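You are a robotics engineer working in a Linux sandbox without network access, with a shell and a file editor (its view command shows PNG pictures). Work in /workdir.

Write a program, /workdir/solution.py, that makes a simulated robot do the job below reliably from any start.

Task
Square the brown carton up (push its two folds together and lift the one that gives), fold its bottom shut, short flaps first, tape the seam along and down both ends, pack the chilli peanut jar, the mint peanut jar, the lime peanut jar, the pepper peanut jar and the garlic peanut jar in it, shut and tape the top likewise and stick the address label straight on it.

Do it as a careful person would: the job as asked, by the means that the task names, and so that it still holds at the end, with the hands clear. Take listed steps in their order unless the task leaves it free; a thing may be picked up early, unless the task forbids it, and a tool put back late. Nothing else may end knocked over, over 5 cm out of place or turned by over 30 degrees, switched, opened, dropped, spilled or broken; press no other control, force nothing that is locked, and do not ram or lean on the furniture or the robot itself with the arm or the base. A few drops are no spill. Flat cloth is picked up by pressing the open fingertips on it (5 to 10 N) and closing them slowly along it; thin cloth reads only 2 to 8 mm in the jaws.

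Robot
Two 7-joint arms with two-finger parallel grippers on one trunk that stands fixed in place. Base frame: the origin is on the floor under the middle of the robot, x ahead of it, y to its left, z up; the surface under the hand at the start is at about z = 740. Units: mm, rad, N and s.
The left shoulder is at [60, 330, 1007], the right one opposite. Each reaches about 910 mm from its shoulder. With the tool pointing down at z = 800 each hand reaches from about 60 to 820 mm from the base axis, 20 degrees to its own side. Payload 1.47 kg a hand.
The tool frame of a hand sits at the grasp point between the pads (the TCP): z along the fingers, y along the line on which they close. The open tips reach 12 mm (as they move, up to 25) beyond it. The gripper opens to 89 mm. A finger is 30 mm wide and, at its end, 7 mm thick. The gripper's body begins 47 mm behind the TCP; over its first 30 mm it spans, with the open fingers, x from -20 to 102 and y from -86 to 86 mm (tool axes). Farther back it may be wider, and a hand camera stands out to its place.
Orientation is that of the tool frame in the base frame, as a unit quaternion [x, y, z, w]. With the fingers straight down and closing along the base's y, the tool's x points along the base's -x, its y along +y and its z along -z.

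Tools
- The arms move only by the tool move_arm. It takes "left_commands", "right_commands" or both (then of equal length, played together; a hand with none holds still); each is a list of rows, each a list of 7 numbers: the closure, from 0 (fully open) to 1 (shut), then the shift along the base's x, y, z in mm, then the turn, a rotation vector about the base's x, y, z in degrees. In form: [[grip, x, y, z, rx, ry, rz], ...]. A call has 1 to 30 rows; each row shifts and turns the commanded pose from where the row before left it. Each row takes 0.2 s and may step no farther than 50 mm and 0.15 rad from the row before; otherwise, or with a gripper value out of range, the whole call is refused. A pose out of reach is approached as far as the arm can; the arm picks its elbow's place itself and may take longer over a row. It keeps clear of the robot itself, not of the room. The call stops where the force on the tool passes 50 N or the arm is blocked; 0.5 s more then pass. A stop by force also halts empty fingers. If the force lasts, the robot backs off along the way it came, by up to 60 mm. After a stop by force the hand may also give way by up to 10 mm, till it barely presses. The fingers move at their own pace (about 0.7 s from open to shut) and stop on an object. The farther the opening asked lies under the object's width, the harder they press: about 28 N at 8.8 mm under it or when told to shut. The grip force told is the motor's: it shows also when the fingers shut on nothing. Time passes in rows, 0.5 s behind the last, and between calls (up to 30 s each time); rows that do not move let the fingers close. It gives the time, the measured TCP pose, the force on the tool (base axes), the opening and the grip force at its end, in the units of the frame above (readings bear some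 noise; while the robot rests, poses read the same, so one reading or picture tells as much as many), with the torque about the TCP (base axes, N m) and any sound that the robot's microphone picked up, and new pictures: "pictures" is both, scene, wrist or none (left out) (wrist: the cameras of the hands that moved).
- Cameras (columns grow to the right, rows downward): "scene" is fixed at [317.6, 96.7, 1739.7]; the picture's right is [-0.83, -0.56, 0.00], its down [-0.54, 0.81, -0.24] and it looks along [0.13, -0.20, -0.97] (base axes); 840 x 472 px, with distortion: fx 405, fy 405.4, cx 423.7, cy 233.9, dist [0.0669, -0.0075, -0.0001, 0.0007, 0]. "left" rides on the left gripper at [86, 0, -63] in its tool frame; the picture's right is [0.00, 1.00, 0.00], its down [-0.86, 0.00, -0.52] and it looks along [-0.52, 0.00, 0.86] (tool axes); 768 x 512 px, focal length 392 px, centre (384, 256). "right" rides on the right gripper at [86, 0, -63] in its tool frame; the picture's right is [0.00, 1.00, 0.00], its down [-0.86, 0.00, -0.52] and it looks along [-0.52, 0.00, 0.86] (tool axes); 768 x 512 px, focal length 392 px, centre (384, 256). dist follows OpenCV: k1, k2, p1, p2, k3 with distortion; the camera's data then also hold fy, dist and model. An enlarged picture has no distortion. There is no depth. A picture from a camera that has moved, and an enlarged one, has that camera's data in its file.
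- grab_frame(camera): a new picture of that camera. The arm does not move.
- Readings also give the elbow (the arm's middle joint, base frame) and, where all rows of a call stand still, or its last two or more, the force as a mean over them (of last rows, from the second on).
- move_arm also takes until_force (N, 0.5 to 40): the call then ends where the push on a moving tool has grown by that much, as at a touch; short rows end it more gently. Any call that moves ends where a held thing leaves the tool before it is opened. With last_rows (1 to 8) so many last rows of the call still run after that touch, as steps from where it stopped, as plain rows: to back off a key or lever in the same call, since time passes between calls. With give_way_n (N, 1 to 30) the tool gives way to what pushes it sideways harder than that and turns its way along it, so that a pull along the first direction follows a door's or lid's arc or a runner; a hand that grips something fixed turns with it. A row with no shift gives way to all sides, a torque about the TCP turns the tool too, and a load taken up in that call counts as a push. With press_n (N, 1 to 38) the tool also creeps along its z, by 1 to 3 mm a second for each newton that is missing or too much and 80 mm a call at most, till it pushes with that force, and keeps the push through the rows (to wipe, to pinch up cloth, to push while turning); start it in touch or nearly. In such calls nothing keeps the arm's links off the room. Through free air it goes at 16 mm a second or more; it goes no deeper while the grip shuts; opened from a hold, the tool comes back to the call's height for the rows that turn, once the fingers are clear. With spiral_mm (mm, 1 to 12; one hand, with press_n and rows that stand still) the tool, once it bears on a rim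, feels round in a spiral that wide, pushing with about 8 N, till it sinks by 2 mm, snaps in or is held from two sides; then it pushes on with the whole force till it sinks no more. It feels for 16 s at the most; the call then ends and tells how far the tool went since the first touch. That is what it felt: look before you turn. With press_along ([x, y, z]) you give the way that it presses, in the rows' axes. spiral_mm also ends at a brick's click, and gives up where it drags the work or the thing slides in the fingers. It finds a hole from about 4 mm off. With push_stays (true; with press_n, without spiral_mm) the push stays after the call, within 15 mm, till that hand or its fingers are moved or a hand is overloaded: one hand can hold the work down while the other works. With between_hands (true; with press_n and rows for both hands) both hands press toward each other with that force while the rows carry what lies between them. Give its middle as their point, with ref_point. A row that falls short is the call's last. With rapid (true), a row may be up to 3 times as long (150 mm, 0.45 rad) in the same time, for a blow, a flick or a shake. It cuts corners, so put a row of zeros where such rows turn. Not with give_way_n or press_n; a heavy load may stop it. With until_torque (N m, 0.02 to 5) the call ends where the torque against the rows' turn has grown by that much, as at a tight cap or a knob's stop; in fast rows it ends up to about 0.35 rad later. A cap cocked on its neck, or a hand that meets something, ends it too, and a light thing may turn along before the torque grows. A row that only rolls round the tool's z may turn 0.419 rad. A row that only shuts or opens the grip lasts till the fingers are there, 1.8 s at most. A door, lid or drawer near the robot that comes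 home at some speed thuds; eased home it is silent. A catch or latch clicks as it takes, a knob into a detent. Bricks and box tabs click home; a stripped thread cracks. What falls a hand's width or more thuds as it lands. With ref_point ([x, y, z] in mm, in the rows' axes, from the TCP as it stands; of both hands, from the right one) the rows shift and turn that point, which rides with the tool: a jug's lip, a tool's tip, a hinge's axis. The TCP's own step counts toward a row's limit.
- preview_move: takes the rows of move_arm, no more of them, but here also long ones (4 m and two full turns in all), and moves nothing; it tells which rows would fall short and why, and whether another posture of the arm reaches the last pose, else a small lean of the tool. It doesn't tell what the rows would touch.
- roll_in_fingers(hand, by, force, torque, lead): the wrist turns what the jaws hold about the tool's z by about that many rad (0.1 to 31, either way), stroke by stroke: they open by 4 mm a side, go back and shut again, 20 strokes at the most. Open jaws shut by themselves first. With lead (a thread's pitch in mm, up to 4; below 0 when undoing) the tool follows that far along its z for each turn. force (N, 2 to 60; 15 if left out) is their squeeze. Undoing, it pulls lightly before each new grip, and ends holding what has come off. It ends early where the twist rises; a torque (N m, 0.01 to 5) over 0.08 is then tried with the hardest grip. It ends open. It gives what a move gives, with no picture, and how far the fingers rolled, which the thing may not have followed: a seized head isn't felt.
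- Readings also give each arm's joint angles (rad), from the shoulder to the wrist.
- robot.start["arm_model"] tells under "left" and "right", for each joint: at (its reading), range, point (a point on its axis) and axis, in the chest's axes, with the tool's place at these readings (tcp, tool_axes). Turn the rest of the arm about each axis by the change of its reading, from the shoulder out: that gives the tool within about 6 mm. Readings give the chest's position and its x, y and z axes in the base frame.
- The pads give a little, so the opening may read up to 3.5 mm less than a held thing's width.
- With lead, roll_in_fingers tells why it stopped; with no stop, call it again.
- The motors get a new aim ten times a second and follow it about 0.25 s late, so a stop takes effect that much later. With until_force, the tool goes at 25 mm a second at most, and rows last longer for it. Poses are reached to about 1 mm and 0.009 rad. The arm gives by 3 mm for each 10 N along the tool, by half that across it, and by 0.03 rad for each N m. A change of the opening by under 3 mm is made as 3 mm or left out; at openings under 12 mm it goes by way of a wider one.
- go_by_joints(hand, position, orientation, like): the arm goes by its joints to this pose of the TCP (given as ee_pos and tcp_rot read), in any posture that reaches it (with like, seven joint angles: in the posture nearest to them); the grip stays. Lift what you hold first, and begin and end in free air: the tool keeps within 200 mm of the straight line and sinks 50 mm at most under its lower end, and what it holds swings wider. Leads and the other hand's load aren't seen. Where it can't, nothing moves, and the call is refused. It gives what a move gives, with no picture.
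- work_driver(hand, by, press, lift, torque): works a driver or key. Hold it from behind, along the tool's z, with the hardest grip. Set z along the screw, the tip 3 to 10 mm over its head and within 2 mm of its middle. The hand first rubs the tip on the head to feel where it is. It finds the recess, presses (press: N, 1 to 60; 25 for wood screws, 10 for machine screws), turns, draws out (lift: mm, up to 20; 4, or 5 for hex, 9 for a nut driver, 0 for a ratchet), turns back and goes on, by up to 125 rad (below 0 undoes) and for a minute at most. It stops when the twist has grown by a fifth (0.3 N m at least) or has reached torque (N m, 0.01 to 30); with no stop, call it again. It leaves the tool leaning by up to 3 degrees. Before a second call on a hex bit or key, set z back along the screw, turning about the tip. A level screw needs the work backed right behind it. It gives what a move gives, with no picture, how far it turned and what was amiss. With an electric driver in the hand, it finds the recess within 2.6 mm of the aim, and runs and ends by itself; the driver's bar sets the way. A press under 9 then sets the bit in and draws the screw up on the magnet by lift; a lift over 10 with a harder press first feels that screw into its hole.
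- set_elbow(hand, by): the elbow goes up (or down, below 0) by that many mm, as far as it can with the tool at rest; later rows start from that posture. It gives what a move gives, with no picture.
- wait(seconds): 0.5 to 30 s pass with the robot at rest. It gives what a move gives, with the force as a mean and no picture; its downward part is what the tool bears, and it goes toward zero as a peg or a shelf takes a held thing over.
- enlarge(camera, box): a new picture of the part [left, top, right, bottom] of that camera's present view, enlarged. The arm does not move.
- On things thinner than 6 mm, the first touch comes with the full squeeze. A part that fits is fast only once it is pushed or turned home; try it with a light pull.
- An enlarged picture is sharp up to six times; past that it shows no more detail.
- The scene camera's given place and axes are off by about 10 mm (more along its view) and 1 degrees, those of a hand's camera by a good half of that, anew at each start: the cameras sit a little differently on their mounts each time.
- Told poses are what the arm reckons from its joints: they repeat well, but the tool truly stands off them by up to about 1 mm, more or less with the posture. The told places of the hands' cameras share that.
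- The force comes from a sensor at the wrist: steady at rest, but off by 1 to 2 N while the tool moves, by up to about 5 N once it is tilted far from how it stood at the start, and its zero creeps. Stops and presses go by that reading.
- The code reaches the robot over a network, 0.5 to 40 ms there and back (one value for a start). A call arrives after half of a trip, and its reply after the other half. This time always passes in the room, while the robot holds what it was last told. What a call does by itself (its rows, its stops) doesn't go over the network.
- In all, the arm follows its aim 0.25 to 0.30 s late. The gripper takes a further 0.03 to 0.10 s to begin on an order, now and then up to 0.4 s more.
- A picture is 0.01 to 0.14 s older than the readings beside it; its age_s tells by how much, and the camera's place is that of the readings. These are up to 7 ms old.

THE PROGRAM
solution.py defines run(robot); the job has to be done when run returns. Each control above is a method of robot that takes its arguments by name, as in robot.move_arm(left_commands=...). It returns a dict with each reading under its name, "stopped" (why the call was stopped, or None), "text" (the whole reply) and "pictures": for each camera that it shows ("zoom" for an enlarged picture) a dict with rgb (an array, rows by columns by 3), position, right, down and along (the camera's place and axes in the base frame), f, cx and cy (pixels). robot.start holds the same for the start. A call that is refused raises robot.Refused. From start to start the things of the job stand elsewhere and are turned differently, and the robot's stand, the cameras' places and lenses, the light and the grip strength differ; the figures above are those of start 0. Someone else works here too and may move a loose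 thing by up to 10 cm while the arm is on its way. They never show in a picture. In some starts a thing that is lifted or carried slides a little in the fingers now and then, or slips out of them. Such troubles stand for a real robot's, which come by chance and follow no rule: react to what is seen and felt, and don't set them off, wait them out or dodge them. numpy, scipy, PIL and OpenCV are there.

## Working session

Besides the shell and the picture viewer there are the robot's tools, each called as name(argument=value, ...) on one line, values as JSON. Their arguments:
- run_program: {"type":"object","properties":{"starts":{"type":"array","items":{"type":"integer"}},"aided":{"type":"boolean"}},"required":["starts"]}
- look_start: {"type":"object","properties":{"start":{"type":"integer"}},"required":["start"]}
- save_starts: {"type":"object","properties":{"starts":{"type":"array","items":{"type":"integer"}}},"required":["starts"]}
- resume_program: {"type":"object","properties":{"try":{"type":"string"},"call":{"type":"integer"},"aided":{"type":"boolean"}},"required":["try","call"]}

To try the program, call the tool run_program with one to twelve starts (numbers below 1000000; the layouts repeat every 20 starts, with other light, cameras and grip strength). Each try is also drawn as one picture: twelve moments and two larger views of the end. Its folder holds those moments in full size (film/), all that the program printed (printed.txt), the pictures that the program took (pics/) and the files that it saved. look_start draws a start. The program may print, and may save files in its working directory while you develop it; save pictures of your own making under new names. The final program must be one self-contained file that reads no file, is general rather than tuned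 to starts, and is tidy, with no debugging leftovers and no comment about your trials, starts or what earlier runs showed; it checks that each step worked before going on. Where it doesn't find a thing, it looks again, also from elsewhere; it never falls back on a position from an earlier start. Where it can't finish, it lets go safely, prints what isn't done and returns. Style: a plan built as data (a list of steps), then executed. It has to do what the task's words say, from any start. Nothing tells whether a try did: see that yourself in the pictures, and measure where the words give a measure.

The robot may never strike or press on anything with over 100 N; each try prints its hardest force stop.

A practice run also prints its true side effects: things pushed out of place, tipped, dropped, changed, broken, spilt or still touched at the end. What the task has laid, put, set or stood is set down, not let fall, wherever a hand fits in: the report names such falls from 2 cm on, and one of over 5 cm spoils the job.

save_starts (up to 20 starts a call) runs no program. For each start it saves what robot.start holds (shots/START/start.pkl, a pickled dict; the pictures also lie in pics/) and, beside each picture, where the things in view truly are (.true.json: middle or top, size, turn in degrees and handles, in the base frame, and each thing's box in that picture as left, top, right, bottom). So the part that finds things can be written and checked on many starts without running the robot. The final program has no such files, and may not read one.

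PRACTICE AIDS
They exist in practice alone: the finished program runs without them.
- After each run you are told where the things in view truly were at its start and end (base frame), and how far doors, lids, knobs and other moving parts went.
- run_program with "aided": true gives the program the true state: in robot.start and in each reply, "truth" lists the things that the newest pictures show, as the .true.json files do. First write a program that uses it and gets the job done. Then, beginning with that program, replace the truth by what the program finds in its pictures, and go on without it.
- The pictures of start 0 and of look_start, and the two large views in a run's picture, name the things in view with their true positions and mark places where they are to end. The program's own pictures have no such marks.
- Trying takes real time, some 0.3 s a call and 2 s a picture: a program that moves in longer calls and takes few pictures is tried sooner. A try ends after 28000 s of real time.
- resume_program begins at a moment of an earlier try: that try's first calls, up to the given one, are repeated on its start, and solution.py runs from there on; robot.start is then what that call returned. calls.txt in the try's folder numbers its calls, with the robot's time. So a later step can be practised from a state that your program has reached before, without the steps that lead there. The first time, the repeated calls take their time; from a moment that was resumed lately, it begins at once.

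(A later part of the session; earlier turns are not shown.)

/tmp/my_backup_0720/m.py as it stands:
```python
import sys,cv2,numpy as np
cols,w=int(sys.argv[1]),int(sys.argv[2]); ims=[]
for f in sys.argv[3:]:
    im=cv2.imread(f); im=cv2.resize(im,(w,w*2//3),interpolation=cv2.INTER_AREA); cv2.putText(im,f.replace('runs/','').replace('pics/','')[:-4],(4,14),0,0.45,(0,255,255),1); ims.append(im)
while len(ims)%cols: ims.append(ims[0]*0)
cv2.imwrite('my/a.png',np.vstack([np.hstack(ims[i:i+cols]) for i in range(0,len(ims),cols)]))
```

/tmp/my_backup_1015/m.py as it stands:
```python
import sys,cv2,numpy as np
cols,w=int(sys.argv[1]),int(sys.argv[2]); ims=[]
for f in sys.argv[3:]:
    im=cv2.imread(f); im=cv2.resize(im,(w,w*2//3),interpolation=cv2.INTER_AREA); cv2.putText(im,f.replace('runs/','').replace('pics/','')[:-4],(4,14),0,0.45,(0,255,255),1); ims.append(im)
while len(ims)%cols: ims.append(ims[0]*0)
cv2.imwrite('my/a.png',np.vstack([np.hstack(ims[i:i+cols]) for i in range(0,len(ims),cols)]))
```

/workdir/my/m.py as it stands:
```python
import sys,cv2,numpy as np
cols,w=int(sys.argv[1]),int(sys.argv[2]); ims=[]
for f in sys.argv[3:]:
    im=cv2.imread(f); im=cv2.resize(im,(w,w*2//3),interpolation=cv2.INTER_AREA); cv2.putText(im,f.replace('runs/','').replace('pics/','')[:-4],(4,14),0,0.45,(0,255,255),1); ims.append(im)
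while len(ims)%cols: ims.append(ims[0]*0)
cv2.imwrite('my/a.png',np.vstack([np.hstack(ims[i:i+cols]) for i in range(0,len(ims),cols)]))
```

```bash
cd /workdir; cat my/p2_b.py
```

```text
# ---------------------------------------------------------------- the tape gun
# The gun's own axes, from its handle: x toward the head, y toward the roll, z up as it lies.

GUN_GRIP, GUN_LEAN = V(45, 0, 1), -33     # the TCP on the handle, and the hand's lean about the line on which it closes
HANDLE_WIDTH, HANDLE_HEIGHT = 22.0, 34.0
TO_ROLLER, ROLLER_RADIUS = V(191.5, -33.5, 0), 12.0
ROLLER_END = Shape('roller', [('dark', drum(0, 0, ROLLER_RADIUS, (26,)) @ rx(90).T)], 6)
END_WALL, LID = 118.6, 5.0                # the outer faces, from the carton's middle and from its upper hinges
FAR, TOP, NEAR = (1, 0), (0, 1), (-1, 0)  # the outward normals (u, z) of the three faces that take tape


def roller_at(carton, u, z, tilt, push=(0, 0), longer=0, lean=GUN_LEAN):
    """The pose that has the roller at u, z over the seam while the carton bears on it with the force given.

    With a positive tilt the gun's head points toward the far end.
    """
    gun = np.stack([V(sin(tilt), 0, -cos(tilt)), V(cos(tilt), 0, sin(tilt)), V(0, -1, 0)], 1)
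    lever = gun @ (TO_ROLLER + V(longer, 0, 0))
    force, soft = V(push[0], 0, push[1]), unit(np.cross(lever, V(0, 1, 0)))
    give = 1.5 * (force @ soft) * soft + 0.55 * force
    return Pose(carton.point(*(V(u, 0, z) - give - lever)), carton.R @ gun @ ry(lean) @ DOWN, 0)


def over_gun(gun, up, opening, R=ry(GUN_LEAN) @ DOWN):
    return gun.hand(GUN_GRIP + up * UP, R, opening, part=(0, 0, 0))


def gun_way(carton):
    """The stations at which the gun is swung round low over the table, and then raised and turned upright."""
    stations = [((510, -560, TABLE + 100), rz(35)), ((550, -550, TABLE + 110), rz(125)),
                ((610, -480, carton.origin[2] + 170), rz(138) @ ry(30) @ rx(-45))]
    return [Pose(V(*p), R @ ry(GUN_LEAN) @ DOWN, 0) for p, R in stations] + [roller_at(carton, 150, 60, -30)]


def grasp_gun(arms, grip, width=HANDLE_WIDTH):
    """Brings the open fingers down to a pose at the gun's handle and shuts them."""
    arms.move('right', grip.shifted(80 * UP), grip.shifted(15 * UP), step=25)
    arms.move('right', grip, step=5)
    arms.grasp('right', GUN.name, width)


def lay_gun(job, grip):
    """Lowers the gun onto the table, lets go of it and looks that it lies at its place."""
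    arms = job.arms
    arms.move('right', grip.opened(0).shifted(UP), step=5, rest=1, until_force=12)
    show(arms, 'gun down', ['right'])
    arms.release('right', grip.opening)
    arms.move('right', grip.shifted(40 * UP), grip.shifted(120 * UP), step=25, rest=1)
    gun = job.find(GUN, job.gun_home, 'right')
    arms.move('right', grip.opened(0).shifted(240 * UP))
    if not gun.near(job.gun_home, 35, 12):
        raise Missed('the tape gun does not lie at its place')
    job.gun = gun


# A way in which the gun can come to rest: its look, the shift and the turn of the grip on its handle, the handle's
# width in that grip, and the roll that takes it toward its next side.
Rest = namedtuple('Rest', 'shape shift turn width roll')


def on_its_roll(pitch, up, turn, roll):
    """The gun as it stands on its tape roll, with its head down by the pitch and its handle so much higher."""
    def placed(points):
        return points @ (ry(pitch) @ rx(-90)).T + up * UP

    shape = GUN._replace(parts=[('red', placed(HANDLE)), ('brown or red', placed(drum(*GUN_ROLL, 54, (-23, 23))))])
    return Rest(shape, placed(V(14, 0, 0)) - GUN_GRIP, turn, HANDLE_HEIGHT, rx(roll))


FLAT = Rest(GUN, V(0, 0, 0), 0, HANDLE_WIDTH, None)
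GUN_BACK = GUN._replace(parts=[('red', np.minimum(HANDLE, 55)), ('brown', box((112, 148), (-78, -68), (24,)))])
RESTS = [FLAT, on_its_roll(-20, 3, 180, 45), on_its_roll(49, 137, 0, 72),
         FLAT._replace(shape=GUN_BACK, roll=ry(-20) @ rx(72))]
ROLLING_PLACE = Frame((450, -510, TABLE + 29), -5)


def spot_gun(job):
    """Looks from several places for the gun's handle, then for the rest of it. Returns its frame and its rest."""
    arms, views, found = job.arms, [], []
    places = [Frame(job.gun_home.origin + (x, 0, 0), 0) for x in (320, 190, 60)]
    with suppress(OutOfReach):
        arms.rise('right', TABLE + 300)
    arms.set_jaws('right', 0)
    for place in places:
        arms.swing('right', eye_on(place.point(-110, 0, 0), 470, 180, -8), POSTURES['over fallen gun'])
        views += job.look('right', rows=ABOVE_FINGERS)
    for rest, (view, place) in product(RESTS, zip(views, places)):
        handle, _ = GUN._replace(parts=rest.shape.parts[:1]).locate([view], place, 240, 90)
        found += [(*rest.shape.locate(views, Frame(handle.origin, wrap(handle.yaw + turn)), 42, 30), rest)
                  for turn in (0, 180)]
    gun, fit, rest = max(found, key=lambda entry: entry[1] + 0.2 * (entry[2] is FLAT))
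    print('   rest', [r is rest for r in RESTS].index(True), gun.origin, round(gun.yaw), np.round([100 * e[1] for e in found]).reshape(4, -1).max(1))  #dev
    if fit < GUN.least_fit:
        raise Failed('the tape gun is not to be found lying so that it can be taken')
    return gun, rest


def roll_gun(arms, rest):
    """Rolls the gun sideways, sets it down and lets it tip onto its next side."""
    upright = rz(rest.turn) @ AHEAD
    R = rest.roll @ upright
    arms.move('right', over_gun(ROLLING_PLACE, 100, 0, R), over_gun(ROLLING_PLACE, 70, 0, R), step=15, turn=5, rest=1)
    arms.tare('right')
    arms.shift('right', -64 * UP, step=3, until_force=2.5)
    show(arms, 'rolled', ['right'])
    arms.release('right', rest.width + 14)
    arms.shift('right', -50 * arms.aim['right'].R[:, 2], step=5)
    arms.move('right', arms.aim['right'].shifted(120 * UP), over_gun(ROLLING_PLACE, 220, 0, upright), step=25)


def bring_gun_home(job):
    """Finds the gun that has slipped in the fingers or out of them, turns it roll up and lays it at its place."""
    arms, home = job.arms, job.gun_home

    def facing(gun):
        towards = bearing('right', gun.origin)
        return towards + np.clip(wrap(gun.yaw + rest.turn - towards), -165, 165)

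    def grip(gun, up):
        return over_gun(gun.shifted(*rest.shift), up, 54, rz(facing(gun) - gun.yaw) @ AHEAD)

    def within_reach(pose):
        beyond = np.hypot(*(pose.p - SHOULDERS['right'])[:2]) - 620
        return pose.shifted(rz(bearing('right', pose.p)) @ V(-max(beyond, 0), 0, 0))

    def above(gun):
        roll = V(0, 0, 0, 0, 0, 0, np.radians(bearing('right', gun.origin) - facing(gun)))
        arms.swing('right', within_reach(grip(gun, 270 - rest.shift[2])), POSTURES['over fallen gun'] + roll)
        return dict(right=[within_reach(grip(gun, 140))])

    for _ in range(8):
        gun, rest = spot_gun(job)
        with suppress(Missed, Unseen):
            gun = job.close_in(rest.shape, gun, above)
            grasp_gun(arms, grip(gun, 0), rest.width)
            arms.shift('right', 70 * UP, step=8)
            there = home if rest is FLAT else ROLLING_PLACE
            start, end = [Frame(grip(frame, 70).p, facing(frame)) for frame in (gun, there)]
            way = [start.toward(end, t) for t in (0.25, 0.5, 0.75, 1)]
            arms.move('right', *[Pose(frame.origin, frame.R @ AHEAD, 0) for frame in way], step=25, turn=5.5)
            if rest is FLAT:
                return lay_gun(job, grip(home, 0))
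            roll_gun(arms, rest)
    raise Failed('the tape gun cannot be laid at its place')


def take_gun(job):
    """Takes the gun by its handle and turns it upright over the carton."""
    arms = job.arms
    if not job.gun:
        bring_gun_home(job)
        job.carton = find_seam(*job.look('left'), job.carton, 20, 12) or job.carton
    arms.swing('right', over_gun(job.gun, 200, 0), POSTURES['over gun'])
    gun = job.close_in(GUN, job.gun, lambda frame: dict(right=[over_gun(frame, 110, 54)]))
    grasp_gun(arms, over_gun(gun, 0, 54))
    job.gun, job.gun_home = None, job.gun_home or gun
    arms.move('right', over_gun(gun, 70, 0), step=8)
    show(arms, 'gun', ['right'])
    arms.move('right', *gun_way(job.carton), step=25, turn=5.5)


class Roller:
    """Rolls the gun over the carton's faces, and corrects its aim by what it sees and feels."""

    def __init__(self, job):
        self.job, self.arms, self.carton = job, job.arms, job.carton
        self.longer, self.lean, self.proud = 3.0, GUN_LEAN - 5.5, {FAR: -2.0, TOP: 0.0, NEAR: 0.0}

    def pose(self, face, at, force=0, gap=0, tilt=None):
        """The roller on a face, at a place u along the top or z down an end."""
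        spot = V(at, LID) if face == TOP else V(face[0] * END_WALL, at)
        if tilt is None:
            tilt = {FAR: -37, TOP: np.interp(at, [-END_WALL, -80, 0], [28, 15, 0]), NEAR: 73}[face]
        middle = spot + (ROLLER_RADIUS + gap + self.proud[face]) * V(*face)
        return roller_at(self.carton, *middle, tilt, force * V(*face), self.longer, self.lean)

    def hop(self, *poses):
        self.arms.move('right', *poses, step=14, turn=5)
        self.arms.tare('right')

    def sight(self):
        """Shows the roller to the left camera, over the seam, and learns how the gun sits in the fingers."""
        u, gap = 5, 18
        aimed = self.carton.shifted(u, 0, LID + ROLLER_RADIUS + gap)
        self.hop(self.pose(TOP, 60, gap=40, tilt=-20), self.pose(TOP, u, gap=gap, tilt=-15))
        for _ in range(5):
            view, = self.job.look('left')
            seen, fit = ROLLER_END.locate([view], aimed, 48, 0)
            eye, end = aimed.local(view.place), aimed.local(seen.point(0, -26, 0))
            _, v, z = eye + (end - eye) * eye[0] / (eye[0] - end[0]) + V(0, 26, 0)
            print('   roller', round(fit, 2), 'aside %.1f longer %.1f' % (v, -z))  #dev
            if DRY: return  #dev
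            if fit < 0:
                break
            self.lean -= np.degrees(v / TO_ROLLER[0])
            self.longer -= z
            if fit > 0.5 and np.hypot(v, z) < 4.5:
                return
            self.hop(self.pose(TOP, u, gap=gap, tilt=-15))
        raise Failed('the roller is not to be seen over the seam')

    def press(self, face, at, force):
        """Rolls to a place, and returns once the roller presses there."""
        for _ in range(8):
            self.arms.move('right', self.pose(face, at, force), step=6, turn=3, rest=1)
            felt = (self.arms.force('right') @ self.carton.R)[::2] @ face
            print('[%d] at %.0f felt %.1f longer %.1f' % (self.arms.robot.n, at, felt, self.longer), V(*self.proud.values()), self.arms.force('right') @ self.carton.R, self.arms.opening('right'), 'left', self.arms.force('left') @ self.carton.R)  #dev
            if DRY: self.arms.heard += 'rip'; return  #dev
            excess = np.clip((felt - force) * (1.2 if face == FAR else 0.5), -3.5, 4)
            if face == TOP:
                self.longer += excess
            else:
                self.proud[face] += excess
            if felt > 0.7 * force:
                return
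        raise Failed('the roller does not meet the carton')

    def lay(self, face, *places, force=6.5):
        """Rolls from place to place. Returns whether tape was heard to unwind on each stretch, and not to break."""
        unwound = True
        for at in places:
            before = len(self.arms.heard)
            self.press(face, at, force)
            unwound &= 'rip' in self.arms.heard[before:]
        return unwound and 'snap' not in self.arms.heard

    def cut(self, leg):
        """Tips the gun until its blade is heard to cut the tape at the near end."""
        self.arms.heard = ''
        for z in (-leg, -leg - 5):
            self.arms.move('right', self.pose(NEAR, z, 4, tilt=55), step=5, turn=2.5)
            for tilt in (47, 44, 41, 38):
                self.arms.move('right', self.pose(NEAR, z, 4, tilt=tilt), step=5, turn=2.5, rest=1)
                show(self.arms, f'cut {tilt}', ['right'], K=self.carton)
                if 'snap' in self.arms.heard or DRY:
                    self.arms.move('right', self.pose(NEAR, z, gap=35, tilt=tilt), step=8)
                    return True
        self.arms.move('right', self.pose(NEAR, -leg, gap=35, tilt=45), step=8)
        return False


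def across_seam(carton, gap):
    return on_flap(carton, (HOLD_U, SHORT, 3), (0, -1, 0), ry(-15) @ ACROSS, 90, SHORT, gap)


def beside_seam(carton, gap):
    return carton.hand((-40, 66, LID + gap), rx(-42) @ ACROSS, part=(-15, 0, tips(0)))


def hold_down(job, finger):
    """Holds the shut carton down with the left hand; finger(carton, gap) is its pose at a gap over the flaps."""
    arms, carton = job.arms, job.carton
    if np.linalg.norm(arms.aim['left'].p - finger(carton, 0).p) > 40:
        arms.move('left', arms.aim['left'].shifted(20 * UP), finger(carton, 20), finger(carton, 3), step=15)
        arms.tare('left')
        arms.move('left', finger(carton, -10), step=4, rest=2)
    arms.press('left', -UP, 22)


def run_strip(job, roller, leg):
    """Runs a strip up the far end, along the seam and down the near end. Returns whether it lies there in one piece."""
    carton, pose, edge = job.carton, roller.pose, END_WALL - 12
    hold_down(job, across_seam)
    roller.sight()
    roller.hop(pose(TOP, 60, gap=30, tilt=-20), pose(TOP, END_WALL + 26, gap=25, tilt=-30), pose(FAR, -leg - 2, gap=12))
    roller.press(FAR, -leg - 2, 6)
    job.arms.heard = ''
    whole = roller.lay(FAR, -25, -3, force=6)
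    roller.hop(pose(FAR, -3, gap=5), pose(FAR, LID + 22, tilt=-30), pose(TOP, edge, gap=8))
    if FORCE_RETRY and FORCE_RETRY.pop(): whole = False  #dev
    if not whole:
        return False
    roller.press(TOP, edge, 4.5)
    roller.press(TOP, 80, 6.5)
    if not roller.lay(TOP, 45):
        return False
    hold_down(job, beside_seam)
    whole = roller.lay(TOP, 0, -45, -78, -edge)
    roller.hop(pose(TOP, -edge, gap=6), pose(TOP, -END_WALL - 18, gap=3, tilt=50), pose(NEAR, -4, gap=9))
    roller.press(NEAR, -4, 6.5)
    whole &= roller.lay(NEAR, -leg)
    whole &= roller.cut(leg)
    roller.hop(roller_at(carton, -170, 50, 25))
    whole &= find_seam(*job.look('left'), carton, 4, 1.5) is None or DRY
    roller.hop(roller_at(carton, 0, 60, 0), gun_way(carton)[-1])
    if FORCE_RETRY and FORCE_RETRY.pop(): whole = False  #dev
    return whole


def tape_seam(job, leg):
    """Tapes the seam; over a strip that has broken or missed it, runs another."""
    if not job.arms.holds['right']:
        take_gun(job)
    roller = Roller(job)
    for shorter in (0, 2, 4, 6):
        if run_strip(job, roller, leg - shorter):
            return
        print('The strip does not lie in one piece along the seam.')
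    raise Failed('the seam cannot be taped')


def put_gun_back(job):
    """Takes the left hand off the carton, and lays the gun where it was."""
    arms, home, here = job.arms, job.gun_home, job.arms.aim['left']
    arms.move('left', here.shifted(20 * UP), here.shifted(V(-60, 130, 130)))
    try:
        arms.move('right', *gun_way(job.carton)[::-1], over_gun(home, 70, 0), step=25, turn=5.5)
        lay_gun(job, over_gun(home, 0, 54))
    except (Missed, Unseen) as trouble:
        print('Trying again: %s.' % trouble)
        bring_gun_home(job)


def ends_taped(job):
    """Returns whether both ends of the carton have tape under the seam, told by its colour against the card."""
    arms, ends = job.arms, ((-END_WALL, 32, 'left looking'), (END_WALL, 180, 'over label'))
    for h, (u, turn, posture) in zip(HANDS, ends):
        arms.swing(h, eye_on(job.carton.point(u, 0, -10), 240, job.carton.yaw + turn, 35), POSTURES[posture])
    job.carton = job.find(standing(job.carton, LID), job.carton, *HANDS)

    def contrast(view, u):
        def colour(across):
            points = V(*[job.carton.point(u, v, z) for v in across for z in range(-24, -9, 2)])
            return np.median([map_coordinates(layer, view.pixels(points).T, order=1) for layer in view.logs.T], 1)

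        print('   leg', u, np.round(colour((-10, 0, 10)) - colour((-65, -55, 55, 65)), 2).tolist(), np.round(colour((-65, -55)) - colour((55, 65)), 2).tolist())  #dev
        return np.linalg.norm(colour((-10, 0, 10)) - colour((-65, -55, 55, 65)))

    if FORCE_ENDS and FORCE_ENDS.pop(): return False  #dev
    if DRY: return True  #dev
    return min(map(contrast, job.look(*HANDS), (-END_WALL, END_WALL))) > 0.15


def check_tape(job, leg):
    """Tapes the seam once more if the tape does not reach down both ends."""
    if job.gun and ends_taped(job):
        return
    print('The tape does not reach down both ends.')
    tape_seam(job, leg)
    put_gun_back(job)
    if not ends_taped(job):
        raise Failed('the tape does not hold on the ends')
```

```bash
cd /workdir; cat my/p0_core.py; cat my/p3_plan.py
```

```text
"""Squares up a flat carton, tapes its bottom, packs five jars, tapes its top and labels it.

The job is the list PLAN at the end of this file. Lengths are in mm, forces in N and angles in degrees,
except for joint angles. In the standing carton's axes, u runs along the seam, away from the robot, and v to its left.
"""
import re
from collections import namedtuple
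from contextlib import suppress
from itertools import combinations, product

import cv2
import numpy as np
from scipy.ndimage import map_coordinates
from scipy.optimize import least_squares, minimize
from scipy.spatial.transform import Rotation

# ---------------------------------------------------------------- geometry

HANDS = ('left', 'right')
JAWS = 89.0
WRIST = 255.0    # how far the wrist lies behind the TCP
SHOULDERS = {'left': (60, 330, 1007), 'right': (60, -330, 1007)}


def V(*a):
    return np.array(a, float)


def unit(a):
    return np.asarray(a, float) / np.linalg.norm(a)


def sin(a):
    return np.sin(np.radians(a))


def cos(a):
    return np.cos(np.radians(a))


def rx(a):
    return Rotation.from_euler('x', a, degrees=True).as_matrix()


def ry(a):
    return Rotation.from_euler('y', a, degrees=True).as_matrix()


def rz(a):
    return Rotation.from_euler('z', a, degrees=True).as_matrix()


def wrap(a, period=360):
    return (a + period / 2) % period - period / 2


def turn_between(A, B):
    return Rotation.from_matrix(B @ A.T).as_rotvec()


def bearing(hand, p):
    """The direction of a place from a shoulder; the hand's camera can face up to 167 degrees either side of it."""
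    x, y, _ = p - SHOULDERS[hand]
    return np.degrees(np.arctan2(y, x))


def tips(opening):
    """How far the fingertips reach beyond the TCP."""
    return 12 + 12.5 * np.sqrt(max(0, 1 - (opening / JAWS) ** 2))


def hand_outline(pose):
    """Points on the fingers, the gripper's body and its camera."""
    y, z = pose.opening / 2, tips(pose.opening)
    boxes = [((-25, 25), (-52, 52), (-130, -47)), ((75, 110), (-20, 20), (-100, -58)),
             ((-55, -28), (-20, 20), (-120, -82))]
    for s in (1, -1):
        boxes.append(((-15, 15), (s * y, s * (y + 12)), (z - 45, z)))
        boxes += [((-12, 12), (s * y, s * (y + out)), (-70, front)) for out, front in ((18, -20), (31, -34), (45, -48))]
    points = [point for spans in boxes for point in product(*[np.linspace(a, b, 5) for a, b in spans])]
    return pose.p + points @ pose.R.T


UP = V(0, 0, 1)
DOWN = np.diag([-1.0, 1.0, -1.0])    # fingers down, camera toward -x
ACROSS = rz(90) @ DOWN               # fingers down, camera toward -y
AHEAD = rz(180) @ DOWN               # fingers down, camera toward +x


class Pose(namedtuple('Pose', 'p R opening')):
    """A hand's place, orientation and opening."""

    def shifted(self, d):
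        return self._replace(p=self.p + d)

    def opened(self, opening):
        return self._replace(opening=opening)

    def wrist(self):
        return self.p - WRIST * self.R[:, 2]

    def toward(self, other, t):
        R = Rotation.from_rotvec(turn_between(self.R, other.R) * t).as_matrix() @ self.R
        return Pose(self.p + (other.p - self.p) * t, R, self.opening + (other.opening - self.opening) * t)


class Frame:
    """A level frame: its origin and its yaw (degrees) in the base frame."""

    def __init__(self, origin, yaw):
        self.origin, self.yaw, self.R = V(*origin), yaw, rz(yaw)

    def point(self, *p):
        return self.origin + self.R @ V(*p)

    def local(self, p):
        return (np.asarray(p) - self.origin) @ self.R

    def shifted(self, *d):
        return Frame(self.point(*d), self.yaw)

    def at_height(self, z):
        return Frame((*self.origin[:2], z), self.yaw)

    def toward(self, other, t):
        return Frame(self.origin + (other.origin - self.origin) * t, self.yaw + (other.yaw - self.yaw) * t)

    def near(self, other, distance, turn=180):
        return np.linalg.norm(self.origin - other.origin) <= distance and abs(wrap(self.yaw - other.yaw)) <= turn

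    def hand(self, p, R, opening=0, part=None):
        """The pose that puts a part of the tool (the middle of the fingertips, if none is named) at p."""
        part = (0, 0, tips(opening)) if part is None else part
        return Pose(self.point(*p) - self.R @ R @ V(*part), self.R @ R, opening)


# ---------------------------------------------------------------- moving

class Failed(Exception):
    """A step could not be finished."""


class OutOfReach(Failed):
    """A hand could only go part of the way."""


class Unseen(Failed):
    """A thing is not near where it was."""


class Missed(Failed):
    """The fingers have not got a thing, or have lost it; the step may be tried again."""


class Arms:
    """Keeps the commanded poses and turns lists of poses into rows."""

    def __init__(self, robot):
        self.robot, self.reply = robot, robot.start
        self.aim = {h: Pose(self.place(h), self.axes(h), self.opening(h)) for h in HANDS}
        self.zero = {h: np.zeros(3) for h in HANDS}
        self.holds = {h: None for h in HANDS}
        self.heard = ''

    def place(self, hand):
        return V(*self.reply[hand + '_ee_pos'])

    def axes(self, hand):
        return Rotation.from_quat(self.reply[hand + '_tcp_rot']).as_matrix()

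    def opening(self, hand):
        return self.reply[hand + '_grip_width']

    def force(self, hand):
        return V(*self.reply.get(hand + '_mean force', self.reply[hand + '_contact_force'])) - self.zero[hand]

    def take(self, reply):
        self.reply = reply
        self.heard += ' ' + (reply.get('heard') or '')

    def adopt(self, *hands):
        """Takes the measured poses as the commanded ones."""
        for h in hands:
            self.aim[h] = Pose(self.place(h), self.axes(h), self.aim[h].opening)

    def tare(self, *hands):
        """Zeroes the force and the tracking error of hands that stand free."""
        self.take(self.robot.wait(seconds=0.5))
        self.adopt(*hands)
        for h in hands:
            self.zero[h] = self.zero[h] + self.force(h)

    def spell_out(self, ways, step, turn):
        """The hands' ways as equally long lists of poses, one for each row."""
        track = {h: [self.aim[h]] for h in ways}
        for k in range(max(map(len, ways.values()))):
            legs = {h: (track[h][-1], way[min(k, len(way) - 1)]) for h, way in ways.items()}
            rows = max(max(np.linalg.norm(b.p - a.p) / step, np.degrees(np.linalg.norm(turn_between(a.R, b.R))) / turn)
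                       for a, b in legs.values())
            rows = max(1, int(np.ceil(rows)))
            for h, (a, b) in legs.items():
                track[h] += [a.toward(b, (i + 1) / rows) for i in range(rows)]
        return {h: poses[1:] for h, poses in track.items()}

    def rows(self, hand, poses):
        return [np.r_[np.clip(1 - b.opening / JAWS, 0, 1), b.p - a.p, np.degrees(turn_between(a.R, b.R))].tolist()
                for a, b in zip([self.aim[hand]] + poses, poses)]

    def go(self, left=None, right=None, step=45, turn=8, rest=0, **options):
        """Moves through lists of poses. Returns True if a touch that was asked for ended the move."""
        ways = {h: list(way) + [way[-1]] * rest for h, way in zip(HANDS, (left, right)) if way}
        track = self.spell_out(ways, step, turn) if ways else {}
        while any(track.values()):
            before = dict(self.aim)
            commands = {h + '_commands': self.rows(h, poses[:30]) for h, poses in track.items()}
            self.take(self.robot.move_arm(**commands, **options))
            stopped = self.reply['stopped'] or ''
            row = re.search(r'row (\d+)', stopped)
            done = int(row.group(1)) if row else 30
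            for h, poses in track.items():
                self.aim[h] = poses[:done][-1]
            if not stopped and 'out of reach' not in self.reply['text']:
                track = {h: poses[30:] for h, poses in track.items()}
                continue
            self.adopt(*HANDS)
            if 'as much as was asked' in stopped:
                idle = {h: [before[h]] for h in HANDS if h not in track}
                if any(np.linalg.norm(way[0].p - self.aim[h].p) > 2 for h, way in idle.items()):
                    self.go(**idle, step=4)
                return True
            if 'held thing left' not in stopped:
                raise Failed(stopped) if stopped else OutOfReach('a pose is out of reach')
            hand = 'left' if 'left hand' in stopped else 'right'
            self.check_hold(hand)
            track = self.spell_out({h: track[h][done - 1:] if h in track else [before[h]] for h in HANDS}, step, turn)
        return False

    def check_hold(self, hand):
        """Called when something is felt to leave a hand; that only matters if the hand was meant to hold it."""
        lost, self.holds[hand] = self.holds[hand], None
        if lost:
            raise Missed('the %s has slipped out of the fingers' % lost)

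    def move(self, hand, *poses, **options):
        return self.go(**{hand: poses}, **options)

    def shift(self, hand, d, **options):
        return self.move(hand, self.aim[hand].shifted(d), **options)

    def rise(self, hand, z):
        if self.aim[hand].p[2] < z:
            self.shift(hand, (z - self.aim[hand].p[2]) * UP, step=30)

    def set_jaws(self, hand, opening):
        self.move(hand, self.aim[hand].opened(opening))

    def grasp(self, hand, name, width, opening=0):
        """Closes the fingers on a thing; if they do not stop at its width, opens them and draws back."""
        before = self.aim[hand]
        self.set_jaws(hand, opening)
        if abs(self.opening(hand) - width) > 2.2 and not DRY:
            self.move(hand, before)
            self.shift(hand, 90 * UP, step=20)
            raise Missed('the %s is not between the fingers' % name)
        self.holds[hand] = name

    def release(self, hand, opening):
        self.holds[hand] = None
        self.set_jaws(hand, opening)

    def pose_at(self, hand, angles):
        """Where the joint angles put the hand."""
        start = self.robot.start
        model, chest = start['arm_model'][hand], np.array(start['chest axes']).T
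        p, R = V(*model['tcp']), np.array(model['tool_axes']).T
        turns = Rotation.from_rotvec(np.array(model['axis']) * (angles - model['at'])[:, None]).as_matrix()
        for point, turn in zip(model['point'][::-1], turns[::-1]):
            p, R = point + turn @ (p - point), turn @ R
        return Pose(start['chest position'] + chest @ p, chest @ R, self.aim[hand].opening)

    def angles_for(self, hand, pose, posture):
        """The joint angles that give the pose, with the upper arm turned as in the posture given."""
        def miss(angles):
            there = self.pose_at(hand, angles)
            return np.r_[(there.p - pose.p) / 300, turn_between(pose.R, there.R),
                         (angles - posture) * (0.002, 0.002, 0.03, 0.002, 0.002, 0.002, 0.002)]

        return least_squares(miss, posture, bounds=np.array(self.robot.start['arm_model'][hand]['range']).T).x

    def swing(self, hand, pose, posture, halvings=2):
        """Goes by the joints, through free air, into a posture like the one given; if refused, in two halves."""
        like = self.angles_for(hand, pose, posture)
        try:
            self.take(self.robot.go_by_joints(hand=hand, position=pose.p.tolist(), like=like.tolist(),
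                                              orientation=Rotation.from_matrix(pose.R).as_quat().tolist()))
        except self.robot.Refused as refusal:
            print('   refused', refusal, np.round(like, 2).tolist())  #dev
            if not halvings:
                raise Failed(str(refusal)) from None
            between = (like + self.reply[hand + '_joint angles']) / 2
            midway = self.pose_at(hand, between)._replace(p=(self.place(hand) + pose.p) / 2)
            self.swing(hand, midway, between, halvings - 1)
            self.swing(hand, pose, like, halvings - 1)
            return
        self.adopt(hand)
        if self.reply['stopped']:
            if 'held thing left' in self.reply['stopped']:
                self.check_hold(hand)
            raise Failed(self.reply['stopped'])

    def press(self, hand, way, force, tries=4):
        """Corrects the commanded pose along a direction until the hand pushes that way with the force given."""
        for _ in range(tries):
            missing = force + self.force(hand) @ way
            if abs(missing) < 0.15 * force:
                return
            self.shift(hand, way * np.clip(missing * 0.4, -6, 6), step=4, rest=2)

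    def bear_down(self, hand, most, force):
        """Lowers a hand, by so many mm at most, until it touches, and presses there."""
        self.tare(hand)
        if not self.shift(hand, -most * UP, step=3, until_force=3) and not DRY:
            raise Failed('the %s hand meets nothing' % hand)
        self.press(hand, -UP, force)
# ---------------------------------------------------------------- the plan

Step = namedtuple('Step', 'goal action arguments tries', defaults=((), 1))


def shut_and_tape(side, leg):
    """The steps that shut one side. The tape reaches down each end by the leg; the top's stays above the middle."""
    return [Step('square the carton for shutting its ' + side, carry_carton, (WORK,)),
            Step('fold its %s shut' % side, fold_flaps),
            Step('take the tape gun', take_gun, tries=3),
            Step('tape its ' + side, tape_seam, (leg,), tries=3),
            Step('put the tape gun back', put_gun_back),
            Step('check the tape on its ' + side, check_tape, (leg,), tries=3)]


PLAN = [
    Step('find the things', survey),
    Step('open the flat carton', open_carton, tries=3),
    Step('stand it bottom up', stand_carton),
    *shut_and_tape('bottom', 50),
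    Step('turn it over', turn_over),
    Step('draw it near the jars', carry_carton, (PACK,)),
    Step('make room for packing', watch_carton),
    *[Step('pack the %s peanut jar' % name, pack_jar, (name,), tries=4) for name in SLOTS],
    *shut_and_tape('top', 38),
    Step('peel the address label off its feeder', take_label, tries=3),
    Step('stick it on the carton', stick_label),
    Step('rub it down', rub_label),
]


def perform(job, step):
    for left in range(step.tries, 0, -1):
        try:
            return step.action(job, *step.arguments)
        except Missed as trouble:
            if left == 1:
                raise
            print('Trying again: %s.' % trouble)


def let_go(job):
    """Sets down what the hands hold, opens them and lifts them clear."""
    arms = job.arms

    def set_down():
        if arms.holds['right'] == GUN.name:
            arms.rise('right', job.carton.origin[2] + 230)
            put_gun_back(job)
        down = {h: [pose.shifted((TABLE + 30 - pose.p[2]) * UP)] for h, pose in arms.aim.items() if arms.holds[h]}
        arms.go(**down, step=5, until_force=4)

    def open_fingers():
        for h in HANDS:
            arms.release(h, arms.opening(h) + 12)

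    def lift():
        arms.go(**{h: [arms.aim[h].shifted(V(0, s * 15, 0)), arms.aim[h].shifted(V(0, s * 15, 120))]
                   for h, s in zip(HANDS, (1, -1))}, step=10, until_force=8)

    for action in (set_down, open_fingers, lift):
        with suppress(Failed, job.robot.Refused):
            action()


def run(robot):
    job = Job(robot)
    for k, step in enumerate(PLAN):
        try:
            perform(job, step)
        except (Failed, robot.Refused) as trouble:
            print('Stopped: %s.' % trouble)
            let_go(job)
            print('Not done: %s.' % '; '.join(later.goal for later in PLAN[k:]))
            return
    print('The carton is packed, taped and labelled.')
```

```bash
cd /workdir; cat my/p1_eyes.py; ls runs/116_start124/pics runs/116_start124/film
```

```text
# ---------------------------------------------------------------- seeing

# Each colour as margins that are all positive for it; from log red/green, log blue/green and log brightness.
COLOURS = {
    'brown': lambda r, b, light: [(r - b - 0.21) / 0.15, (r + 0.08) / 0.1, (0.67 - r) / 0.1],
    'brown or red': lambda r, b, light: [(r - b - 0.21) / 0.15, (r + 0.08) / 0.1],
    'red': lambda r, b, light: [(r - 1.2 * abs(b) - 0.15) / 0.12, (0.35 - abs(b)) / 0.12],
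    'green': lambda r, b, light: [(-0.42 - r - b) / 0.15, (-0.13 - r) / 0.1, (-0.07 - b) / 0.1],
    'yellow': lambda r, b, light: [(-0.82 - b) / 0.25, (0.33 - r) / 0.07],
    'purple': lambda r, b, light: [(r - 0.19) / 0.12, (b - 0.33) / 0.15],
    'dark': lambda r, b, light: [(-0.4 - light) / 0.3, (0.2 - np.hypot(r, b)) / 0.08],
    'grey': lambda r, b, light: [(0.25 - light) / 0.2, (0.22 - np.hypot(r, b)) / 0.08],
    'white': lambda r, b, light: [(light - 0.05) / 0.2, (0.22 - np.hypot(r, b)) / 0.08],
}


def opened(image, size):
    return cv2.morphologyEx(image, cv2.MORPH_OPEN, np.ones((size, size)))


def closed(image, size):
    return cv2.morphologyEx(image, cv2.MORPH_CLOSE, np.ones((size, size)))


class View:
    """A picture of a hand's camera, corrected for the camera's offset on its mount and for its colour cast."""

    def __init__(self, picture, mount, cast=0, rows=None):
        axes = np.stack([picture[k] for k in ('right', 'down', 'along')], 1)
        self.rgb, self.f, self.middle = picture['rgb'][:rows], picture['f'], V(picture['cx'], picture['cy']) - 0.5
        self.place = picture['position'] + axes @ mount[:3]
        self.axes = axes @ Rotation.from_rotvec(mount[3:], degrees=True).as_matrix()
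        self.logs = np.log(cv2.GaussianBlur(self.rgb.astype(np.float32), (0, 0), 0.8) + 6) - np.float32(cast)
        self.maps = {}

    def rays(self, pixels):
        rays = np.c_[(pixels - self.middle) / self.f, np.ones(len(pixels))] @ self.axes.T
        return rays / np.linalg.norm(rays, axis=1, keepdims=True)

    def pixels(self, points):
        """Where the points appear that lie ahead of the camera."""
        seen = (points - self.place) @ self.axes
        seen = seen[seen[:, 2] > 20]
        return self.middle + self.f * seen[:, :2] / seen[:, 2:]

    def plan(self, image, corner, size):
        """A level square of an image as seen from above, a pixel for each mm."""
        lens = V((self.f, 0, self.middle[0]), (0, self.f, self.middle[1]), (0, 0, 1))
        warp = lens @ self.axes.T @ np.c_[np.eye(3, 2), corner - self.place]
        return cv2.warpPerspective(image, warp, (size, size), flags=cv2.WARP_INVERSE_MAP | cv2.INTER_LINEAR,
                                   borderMode=cv2.BORDER_REPLICATE)

    def trace(self, image, guess, reach, swing):
        """The level line near a frame's x axis along which an image is brightest, as a frame, and the mean there."""
        line = np.linspace(-100, 100, 60)[:, None] * V(1, 0, 0)

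        def mean(frame):
            return map_coordinates(image, self.pixels(frame.origin + line @ frame.R.T).T[::-1], order=1).mean()

        best = max((Frame(guess.point(0, v, 0), guess.yaw + yaw) for v in np.arange(-reach, reach, 0.5)
                    for yaw in np.arange(-swing, swing, 0.25)), key=mean)
        return best, mean(best)

    def likeness(self, colour):
        """For each pixel, 1 if it has the colour and -1 if not. A 'mottled' colour takes in fine detail too."""
        if colour.startswith('mottled'):
            detail = np.clip(((closed(self.logs, 11) - opened(self.logs, 11)).max(2) - 0.22) / 0.1, -1, 1)
            return opened(closed(np.maximum(detail, self.likeness(colour.split()[1])), 25), 25)
        if colour not in self.maps:
            r, g, b = self.logs.transpose(2, 0, 1)
            like = np.clip(np.min(COLOURS[colour](r - g, b - g, g - np.median(g)), 0), -1, 1)
            if colour == 'dark':    # leave out thin lines, and the fingers, which reach in from the lower edge
                like = opened(like, 7)
                blobs = cv2.connectedComponents((like > 0).astype(np.uint8))[1]
                like[np.isin(blobs, blobs[-1]) & (blobs > 0)] = -1
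            self.maps[colour] = like
        return self.maps[colour]

    def sums(self, colour, blur):
        """The likeness summed along the rows; with a blur, only its steps count."""
        if (colour, blur) not in self.maps:
            like = self.likeness(colour)
            steps = like - cv2.GaussianBlur(like, (0, 0), blur) if blur else like
            self.maps[colour, blur] = np.pad(np.cumsum(steps, 1), ((0, 0), (1, 0)))
        return self.maps[colour, blur]

    def cover(self, points, colour, blur=0):
        """The likeness summed over the outline of a convex body, and the outline's area in the picture."""
        pixels, (rows, columns) = self.pixels(points), self.rgb.shape[:2]
        if len(pixels) < 3:
            return np.zeros(2)
        hull = pixels[cv2.convexHull(pixels.astype(np.float32), returnPoints=False)[:, 0]]
        hull = np.roll(hull, -hull[:, 1].argmin(), 0)
        top, lowest = hull[0, 1], hull[:, 1].argmax()
        y = np.arange(max(0, round(top)), min(rows, round(hull[lowest, 1]) + 1))
        share = np.minimum(y + 0.5, hull[lowest, 1]) - np.maximum(y - 0.5, top)
        sums, ends = self.sums(colour, blur), []
        for side in (hull[:lowest + 1], np.vstack([hull[:1], hull[:lowest - 1:-1]])):
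            x = np.clip(np.interp(y, side[:, 1], side[:, 0]) + 0.5, 0, columns - 1e-3)
            k = x.astype(int)
            ends.append(np.stack([sums[y, k] + (x - k) * (sums[y, k + 1] - sums[y, k]), x]))
        return (ends[0] - ends[1]) @ share


CAMERA, CAMERA_TILT = V(86, 0, -63), 31                # in the tool's axes
OPEN_TIPS = V((15, -49.4, 12.2), (15, 49.4, 12.2))     # the edges of the open fingertips that face the camera
ABOVE_FINGERS = 300                                    # so many rows of a picture show no finger


def fingers(pictures):
    """The pixels of each open finger: the fingers are what stays dark in all pictures."""
    grey = np.max([p['rgb'].mean(2) for p in pictures], 0)
    blobs = cv2.connectedComponents((grey < 1.6 * np.percentile(grey[-100:], 10)).astype(np.uint8))[1]
    return [blobs == np.bincount(side[side > 0]).argmax() for side in np.split(blobs[-1], 2)]


def tip_of(finger):
    rows, columns = np.nonzero(finger)
    top = np.sort(rows)[10]
    return V(columns[rows == top + 1].mean(), top - 0.5)


def colour_cast(pictures):
    """How far the colour of the grey fingers is from grey."""
    grey = np.any(fingers(pictures), 0)
    logs = np.log(np.mean([p['rgb'][grey] for p in pictures], (0, 1)) + 6)
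    return logs - logs[1]


def calibrate(pictures, hand):
    """A camera's offset on its mount (mm, degrees), from pictures of which the last was taken at the pose given.

    With the right offset the rays to matched features meet, and the fingertips appear where they are.
    """
    sift = cv2.SIFT_create(1500, contrastThreshold=0.02)
    features = [sift.detectAndCompute(cv2.cvtColor(p['rgb'], cv2.COLOR_RGB2GRAY), None) for p in pictures]
    pairs = []
    for i, j in combinations(range(len(pictures)), 2):
        (spots, marks), (other_spots, other_marks) = features[i], features[j]
        matches = np.array([(spots[a.queryIdx].pt, other_spots[a.trainIdx].pt)
                            for a, b in cv2.BFMatcher().knnMatch(marks, other_marks, k=2)
                            if a.distance < 0.7 * b.distance]).reshape(-1, 2, 2) - 0.25
        pairs.append((i, j, matches[np.linalg.norm(matches[:, 0] - matches[:, 1], axis=1) > 8]))
    seen_tips = V(*map(tip_of, fingers(pictures)))

    def misses(mount):
        views, found = [View(p, mount) for p in pictures], [mount / (6, 6, 6, 0.6, 0.6, 0.6) * 0.3]
        found.append(np.tile((views[-1].pixels(hand.p + OPEN_TIPS @ hand.R.T) - seen_tips).ravel(), 25) / 2)
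        for i, j, matches in pairs:
            base = unit(views[j].place - views[i].place)
            a, b = views[i].rays(matches[:, 0]), views[j].rays(matches[:, 1])
            spread = np.hypot(np.linalg.norm(np.cross(base, a), axis=1), np.linalg.norm(np.cross(base, b), axis=1))
            found.append(views[i].f * np.cross(a, b) @ base / spread)
        return np.concatenate(found)

    mount = np.zeros(6)
    for scale in (30, 8, 2, 0.7):
        mount = least_squares(misses, mount, loss='cauchy', f_scale=scale, x_scale=(6, 6, 6, 0.6, 0.6, 0.6)).x
    print('   mount', np.round(mount, 2).tolist(), int((np.abs(misses(mount)) < 1).sum()), np.round(misses(mount)[6:10] * 2, 1))  #dev
    return mount


def box(x, y, z, n=2):
    """Points on the edges of a box."""
    points = np.stack(np.meshgrid(*[np.linspace(*span, n) for span in (x, y)], z), -1).reshape(-1, 3)
    return points[np.isin(points[:, 0], x) | np.isin(points[:, 1], y)]


def drum(x, y, radius, z):
    return V(*[(x + radius * cos(a), y + radius * sin(a), h) for a in range(0, 360, 15) for h in z])


class Shape(namedtuple('Shape', 'name parts grain least_fit', defaults=(0.25,))):
    """A thing made of convex parts (colour, points); grain is the step of a search for it, in mm."""

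    def locate(self, views, guess, reach, swing):
        """Searches round a guess, by reach (mm) and swing (degrees). Returns the best frame and its fit, up to 1."""
        radius = max(np.hypot(*points.T[:2]).max() for _, points in self.parts)
        per_mm = np.degrees(1 / radius) if swing else 0

        def frame(x):
            return Frame(guess.origin + (x[0], x[1], 0), guess.yaw + x[2] * per_mm)

        def covers(x, blur):
            f = frame(x)
            return V(*[sum(view.cover(f.origin + points @ f.R.T, colour, blur) for view in views)
                       for colour, points in self.parts])

        def steps(span):
            return np.linspace(-span, span, 2 * int(np.ceil(span / self.grain)) + 1)

        grid = product(steps(reach), steps(reach), steps(swing / per_mm if swing else 0))
        x = V(*max(grid, key=lambda x: covers(x, 50)[:, 0].sum()))
        for blur, size in ((20, self.grain / 2), (5, 1.5)):
            x = minimize(lambda x: -covers(x, blur)[:, 0].sum(), x, method='Nelder-Mead',
                         options=dict(initial_simplex=x + size * np.eye(4, 3), xatol=0.1, fatol=np.inf)).x
        likeness, area = covers(x, 0).T
        return frame(x), (likeness / (area + 50)).min()


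class Disc(namedtuple('Disc', 'name colour radius height')):
    """A thing known by its round, level top."""

    least_fit = 0.47

    def locate(self, views, guess, reach, swing):
        """Searches a plan view for a ring of edges round the colour. Returns the best frame and its fit, up to 1."""
        y, x = np.mgrid[-30:31, -30:31]
        ring = np.exp(-(np.hypot(x, y) - self.radius) ** 2 / 1.5)
        ring = ring * np.exp(2j * np.arctan2(y, x)) / ring.sum()
        inside = np.hypot(x, y) < self.radius - 3
        corner, size = guess.origin + (-reach - 30, -reach - 30, self.height), int(2 * reach + 61)
        fits = []
        for view in views:
            plan = view.plan(view.logs, corner, size)
            slope = cv2.Sobel(plan, -1, 1, 0) + 1j * cv2.Sobel(plan, -1, 0, 1)
            edges = (slope ** 2).sum(2) / ((np.abs(slope) ** 2).sum(2) + 0.15)
            roundness = cv2.filter2D(edges.real, -1, ring.real) + cv2.filter2D(edges.imag, -1, ring.imag)
            colour = cv2.filter2D(view.plan(view.likeness(self.colour), corner, size), -1, inside / inside.sum())
            fits.append(roundness * np.clip(colour + 0.4, 0, 1))
        fit = np.mean(np.sort(fits, 0)[-2:], 0)[30:-30, 30:-30]
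        row, column = np.unravel_index(fit.argmax(), fit.shape)
        return Frame(guess.origin + (column - reach, row - reach, 0), guess.yaw), fit.max()


def nodded(pose, target):
    """The pose, turned about the line on which the fingers close so that its camera looks toward the target."""
    x, _, z = (target - pose.p) @ pose.R - CAMERA
    return pose._replace(R=pose.R @ ry(np.clip(np.degrees(np.arctan2(x, z)) + CAMERA_TILT, -40, 40)))


def eye_on(target, distance, yaw, pitch):
    """The pose from which a hand's camera looks at the target, along the yaw and by the pitch off the vertical."""
    R = rz(yaw) @ ry(CAMERA_TILT - pitch) @ DOWN
    return Pose(target - R @ (CAMERA + distance * V(-sin(CAMERA_TILT), 0, cos(CAMERA_TILT))), R, 0)


class Job:
    """The robot, and what is known of the things."""

    def __init__(self, robot):
        self.robot, self.arms = robot, Arms(robot)
        self.mounts, self.casts, self.jars = {}, {}, {}
        self.carton = self.label = None
        self.gun = self.gun_home = None    # where the gun is known to lie, and where it belongs
        self.skew = 0                      # how the left hand is turned against the label

    def look(self, *hands, rows=None):
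        pictures = {h: self.robot.grab_frame(camera=h)['pictures'][h] for h in hands}
        return [View(picture, self.mounts[h], self.casts[h], rows) for h, picture in pictures.items()]

    def find(self, shape, guess, *hands, reach=110, swing=20):
        """Looks for a thing round where it was last; if it is not seen, looks again from other places."""
        home = {h: self.arms.aim[h] for h in hands}
        for shift in (None, (0, 0, 70), (-50, 0, 120), (50, 0, 120)):
            if shift:
                elsewhere = {h: [nodded(pose.shifted(V(*shift)), guess.origin)] for h, pose in home.items()}
                with suppress(OutOfReach):
                    self.arms.go(**elsewhere, rest=1)
            frame, fit = shape.locate(self.look(*hands), guess, reach, swing)
            if fit > shape.least_fit:
                return frame
        raise Unseen('the %s is not to be seen' % shape.name)

    def close_in(self, shape, frame, ways, eyes=None, **search):
        """Takes the hands up to a thing, until it is still seen where they went. ways(frame) gives their poses."""
        for _ in range(5):
            track = ways(frame)
            self.arms.go(**track, step=30, rest=1)
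            self.arms.tare(*track)
            aimed, frame = frame, self.find(shape, frame, *(eyes or track), **search)
            if frame.near(aimed, 7, 4):
                return frame
        raise Failed('the %s does not stay in one place' % shape.name)
runs/116_start124/film:
00_0s.png
01_42s.png
02_62s.png
03_73s.png
04_93s.png
05_114s.png
06_135s.png
07_163s.png
08_192s.png
09_218s.png
10_264s.png
11_307s.png

runs/116_start124/pics:
000_left.json
000_left.png
000_right.json
000_right.png
000_scene.json
000_scene.png
003_left.json
003_left.png
003_right.json
003_right.png
004_left.json
004_left.png
004_right.json
004_right.png
006_left.json
006_left.png
006_right.json
006_right.png
007_left.json
007_left.png
007_right.json
007_right.png
008_left.json
008_left.png
008_right.json
008_right.png
017_left.json
017_left.png
018_right.json
018_right.png
019_left.json
019_left.png
020_right.json
020_right.png
090_left.json
090_left.png
091_right.json
091_right.png
098_left.json
098_left.png
099_right.json
099_right.png
120_left.json
120_left.png
125_right.json
125_right.png
135_left.json
135_left.png
138_left.json
138_left.png
176_left.json
176_left.png
```

View /workdir/runs/116_start124/film.png

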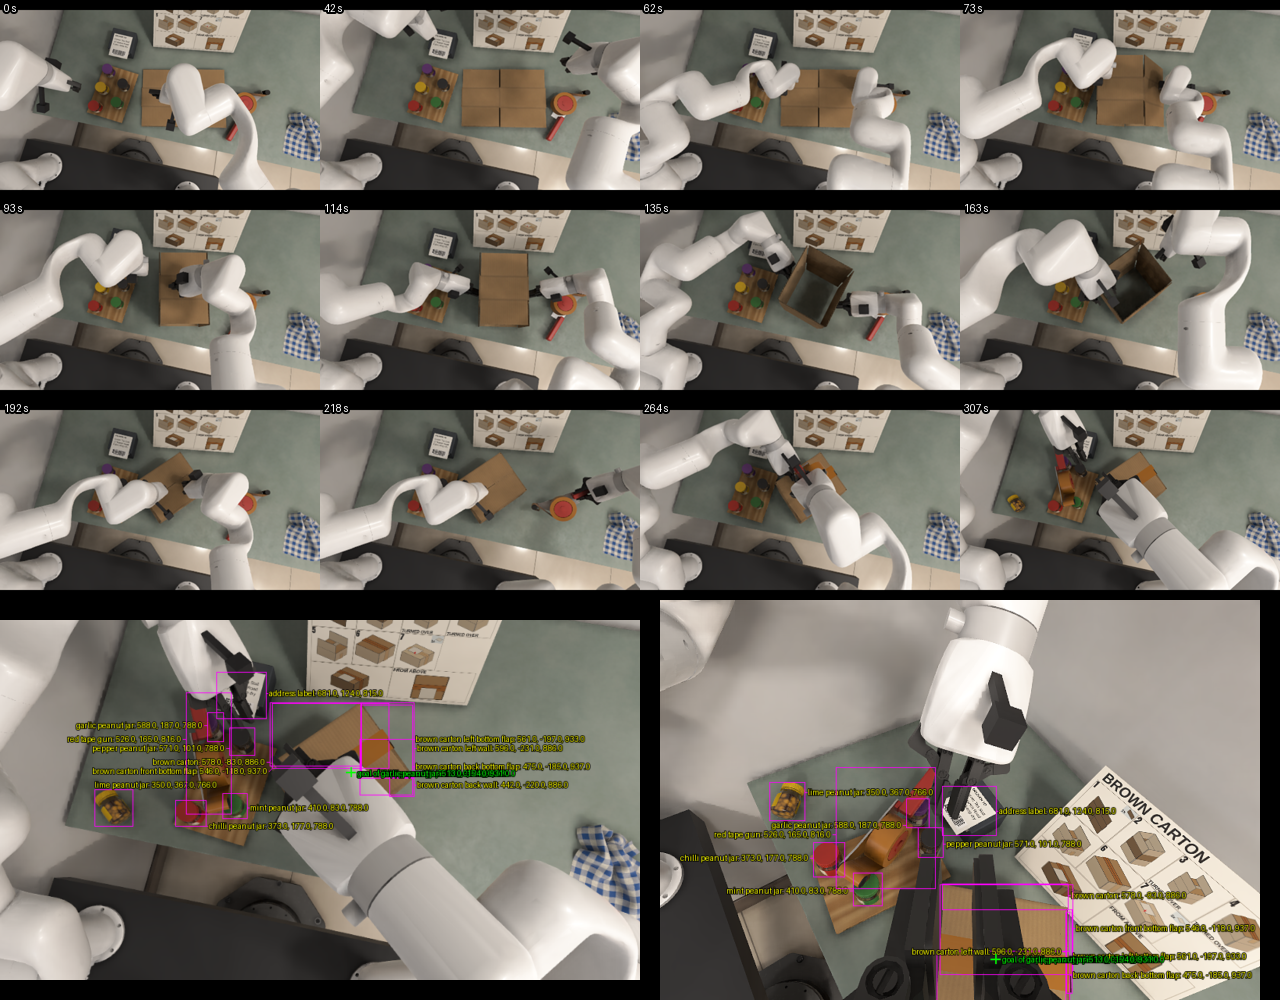

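```bash
cd /workdir; python3 my/m.py 2 800 runs/116_start124/pics/138_left.png runs/116_start124/pics/176_left.png runs/116_start124/film/10_264s.png runs/116_start124/film/11_307s.png; ls runs/116_start123/pics | sed -n 44,70p | tr '\n' ' '; sed -n 138,160p runs/116_start123/calls.txt
```

```text
120_left.png 125_right.json 125_right.png 135_left.json 135_left.png 169_left.json 169_left.png 181_right.json 181_right.png 185_left.json 185_left.png 186_right.json 186_right.png 187_left.json 187_left.png 188_right.json 188_right.png 194_left.json 194_left.png 195_right.json 195_right.png 211_left.json 211_left.png 212_right.json 212_right.png 229_left.json 229_left.png 138 289.2 s move_arm
139 290.3 s wait
140 290.3 s grab_frame
141 296.9 s move_arm
142 298.9 s move_arm
143 299.9 s wait
144 301.7 s move_arm
145 308.4 s move_arm
146 312.9 s move_arm
147 316.4 s move_arm
148 318.3 s move_arm
149 320.3 s move_arm
150 320.4 s grab_frame
151 322.7 s move_arm
152 324.6 s go_by_joints
153 327.5 s go_by_joints
154 327.5 s grab_frame
155 327.6 s grab_frame
156 328.4 s grab_frame
157 328.4 s grab_frame
158 331.2 s go_by_joints
159 334.2 s go_by_joints
160 335.2 s move_arm
```

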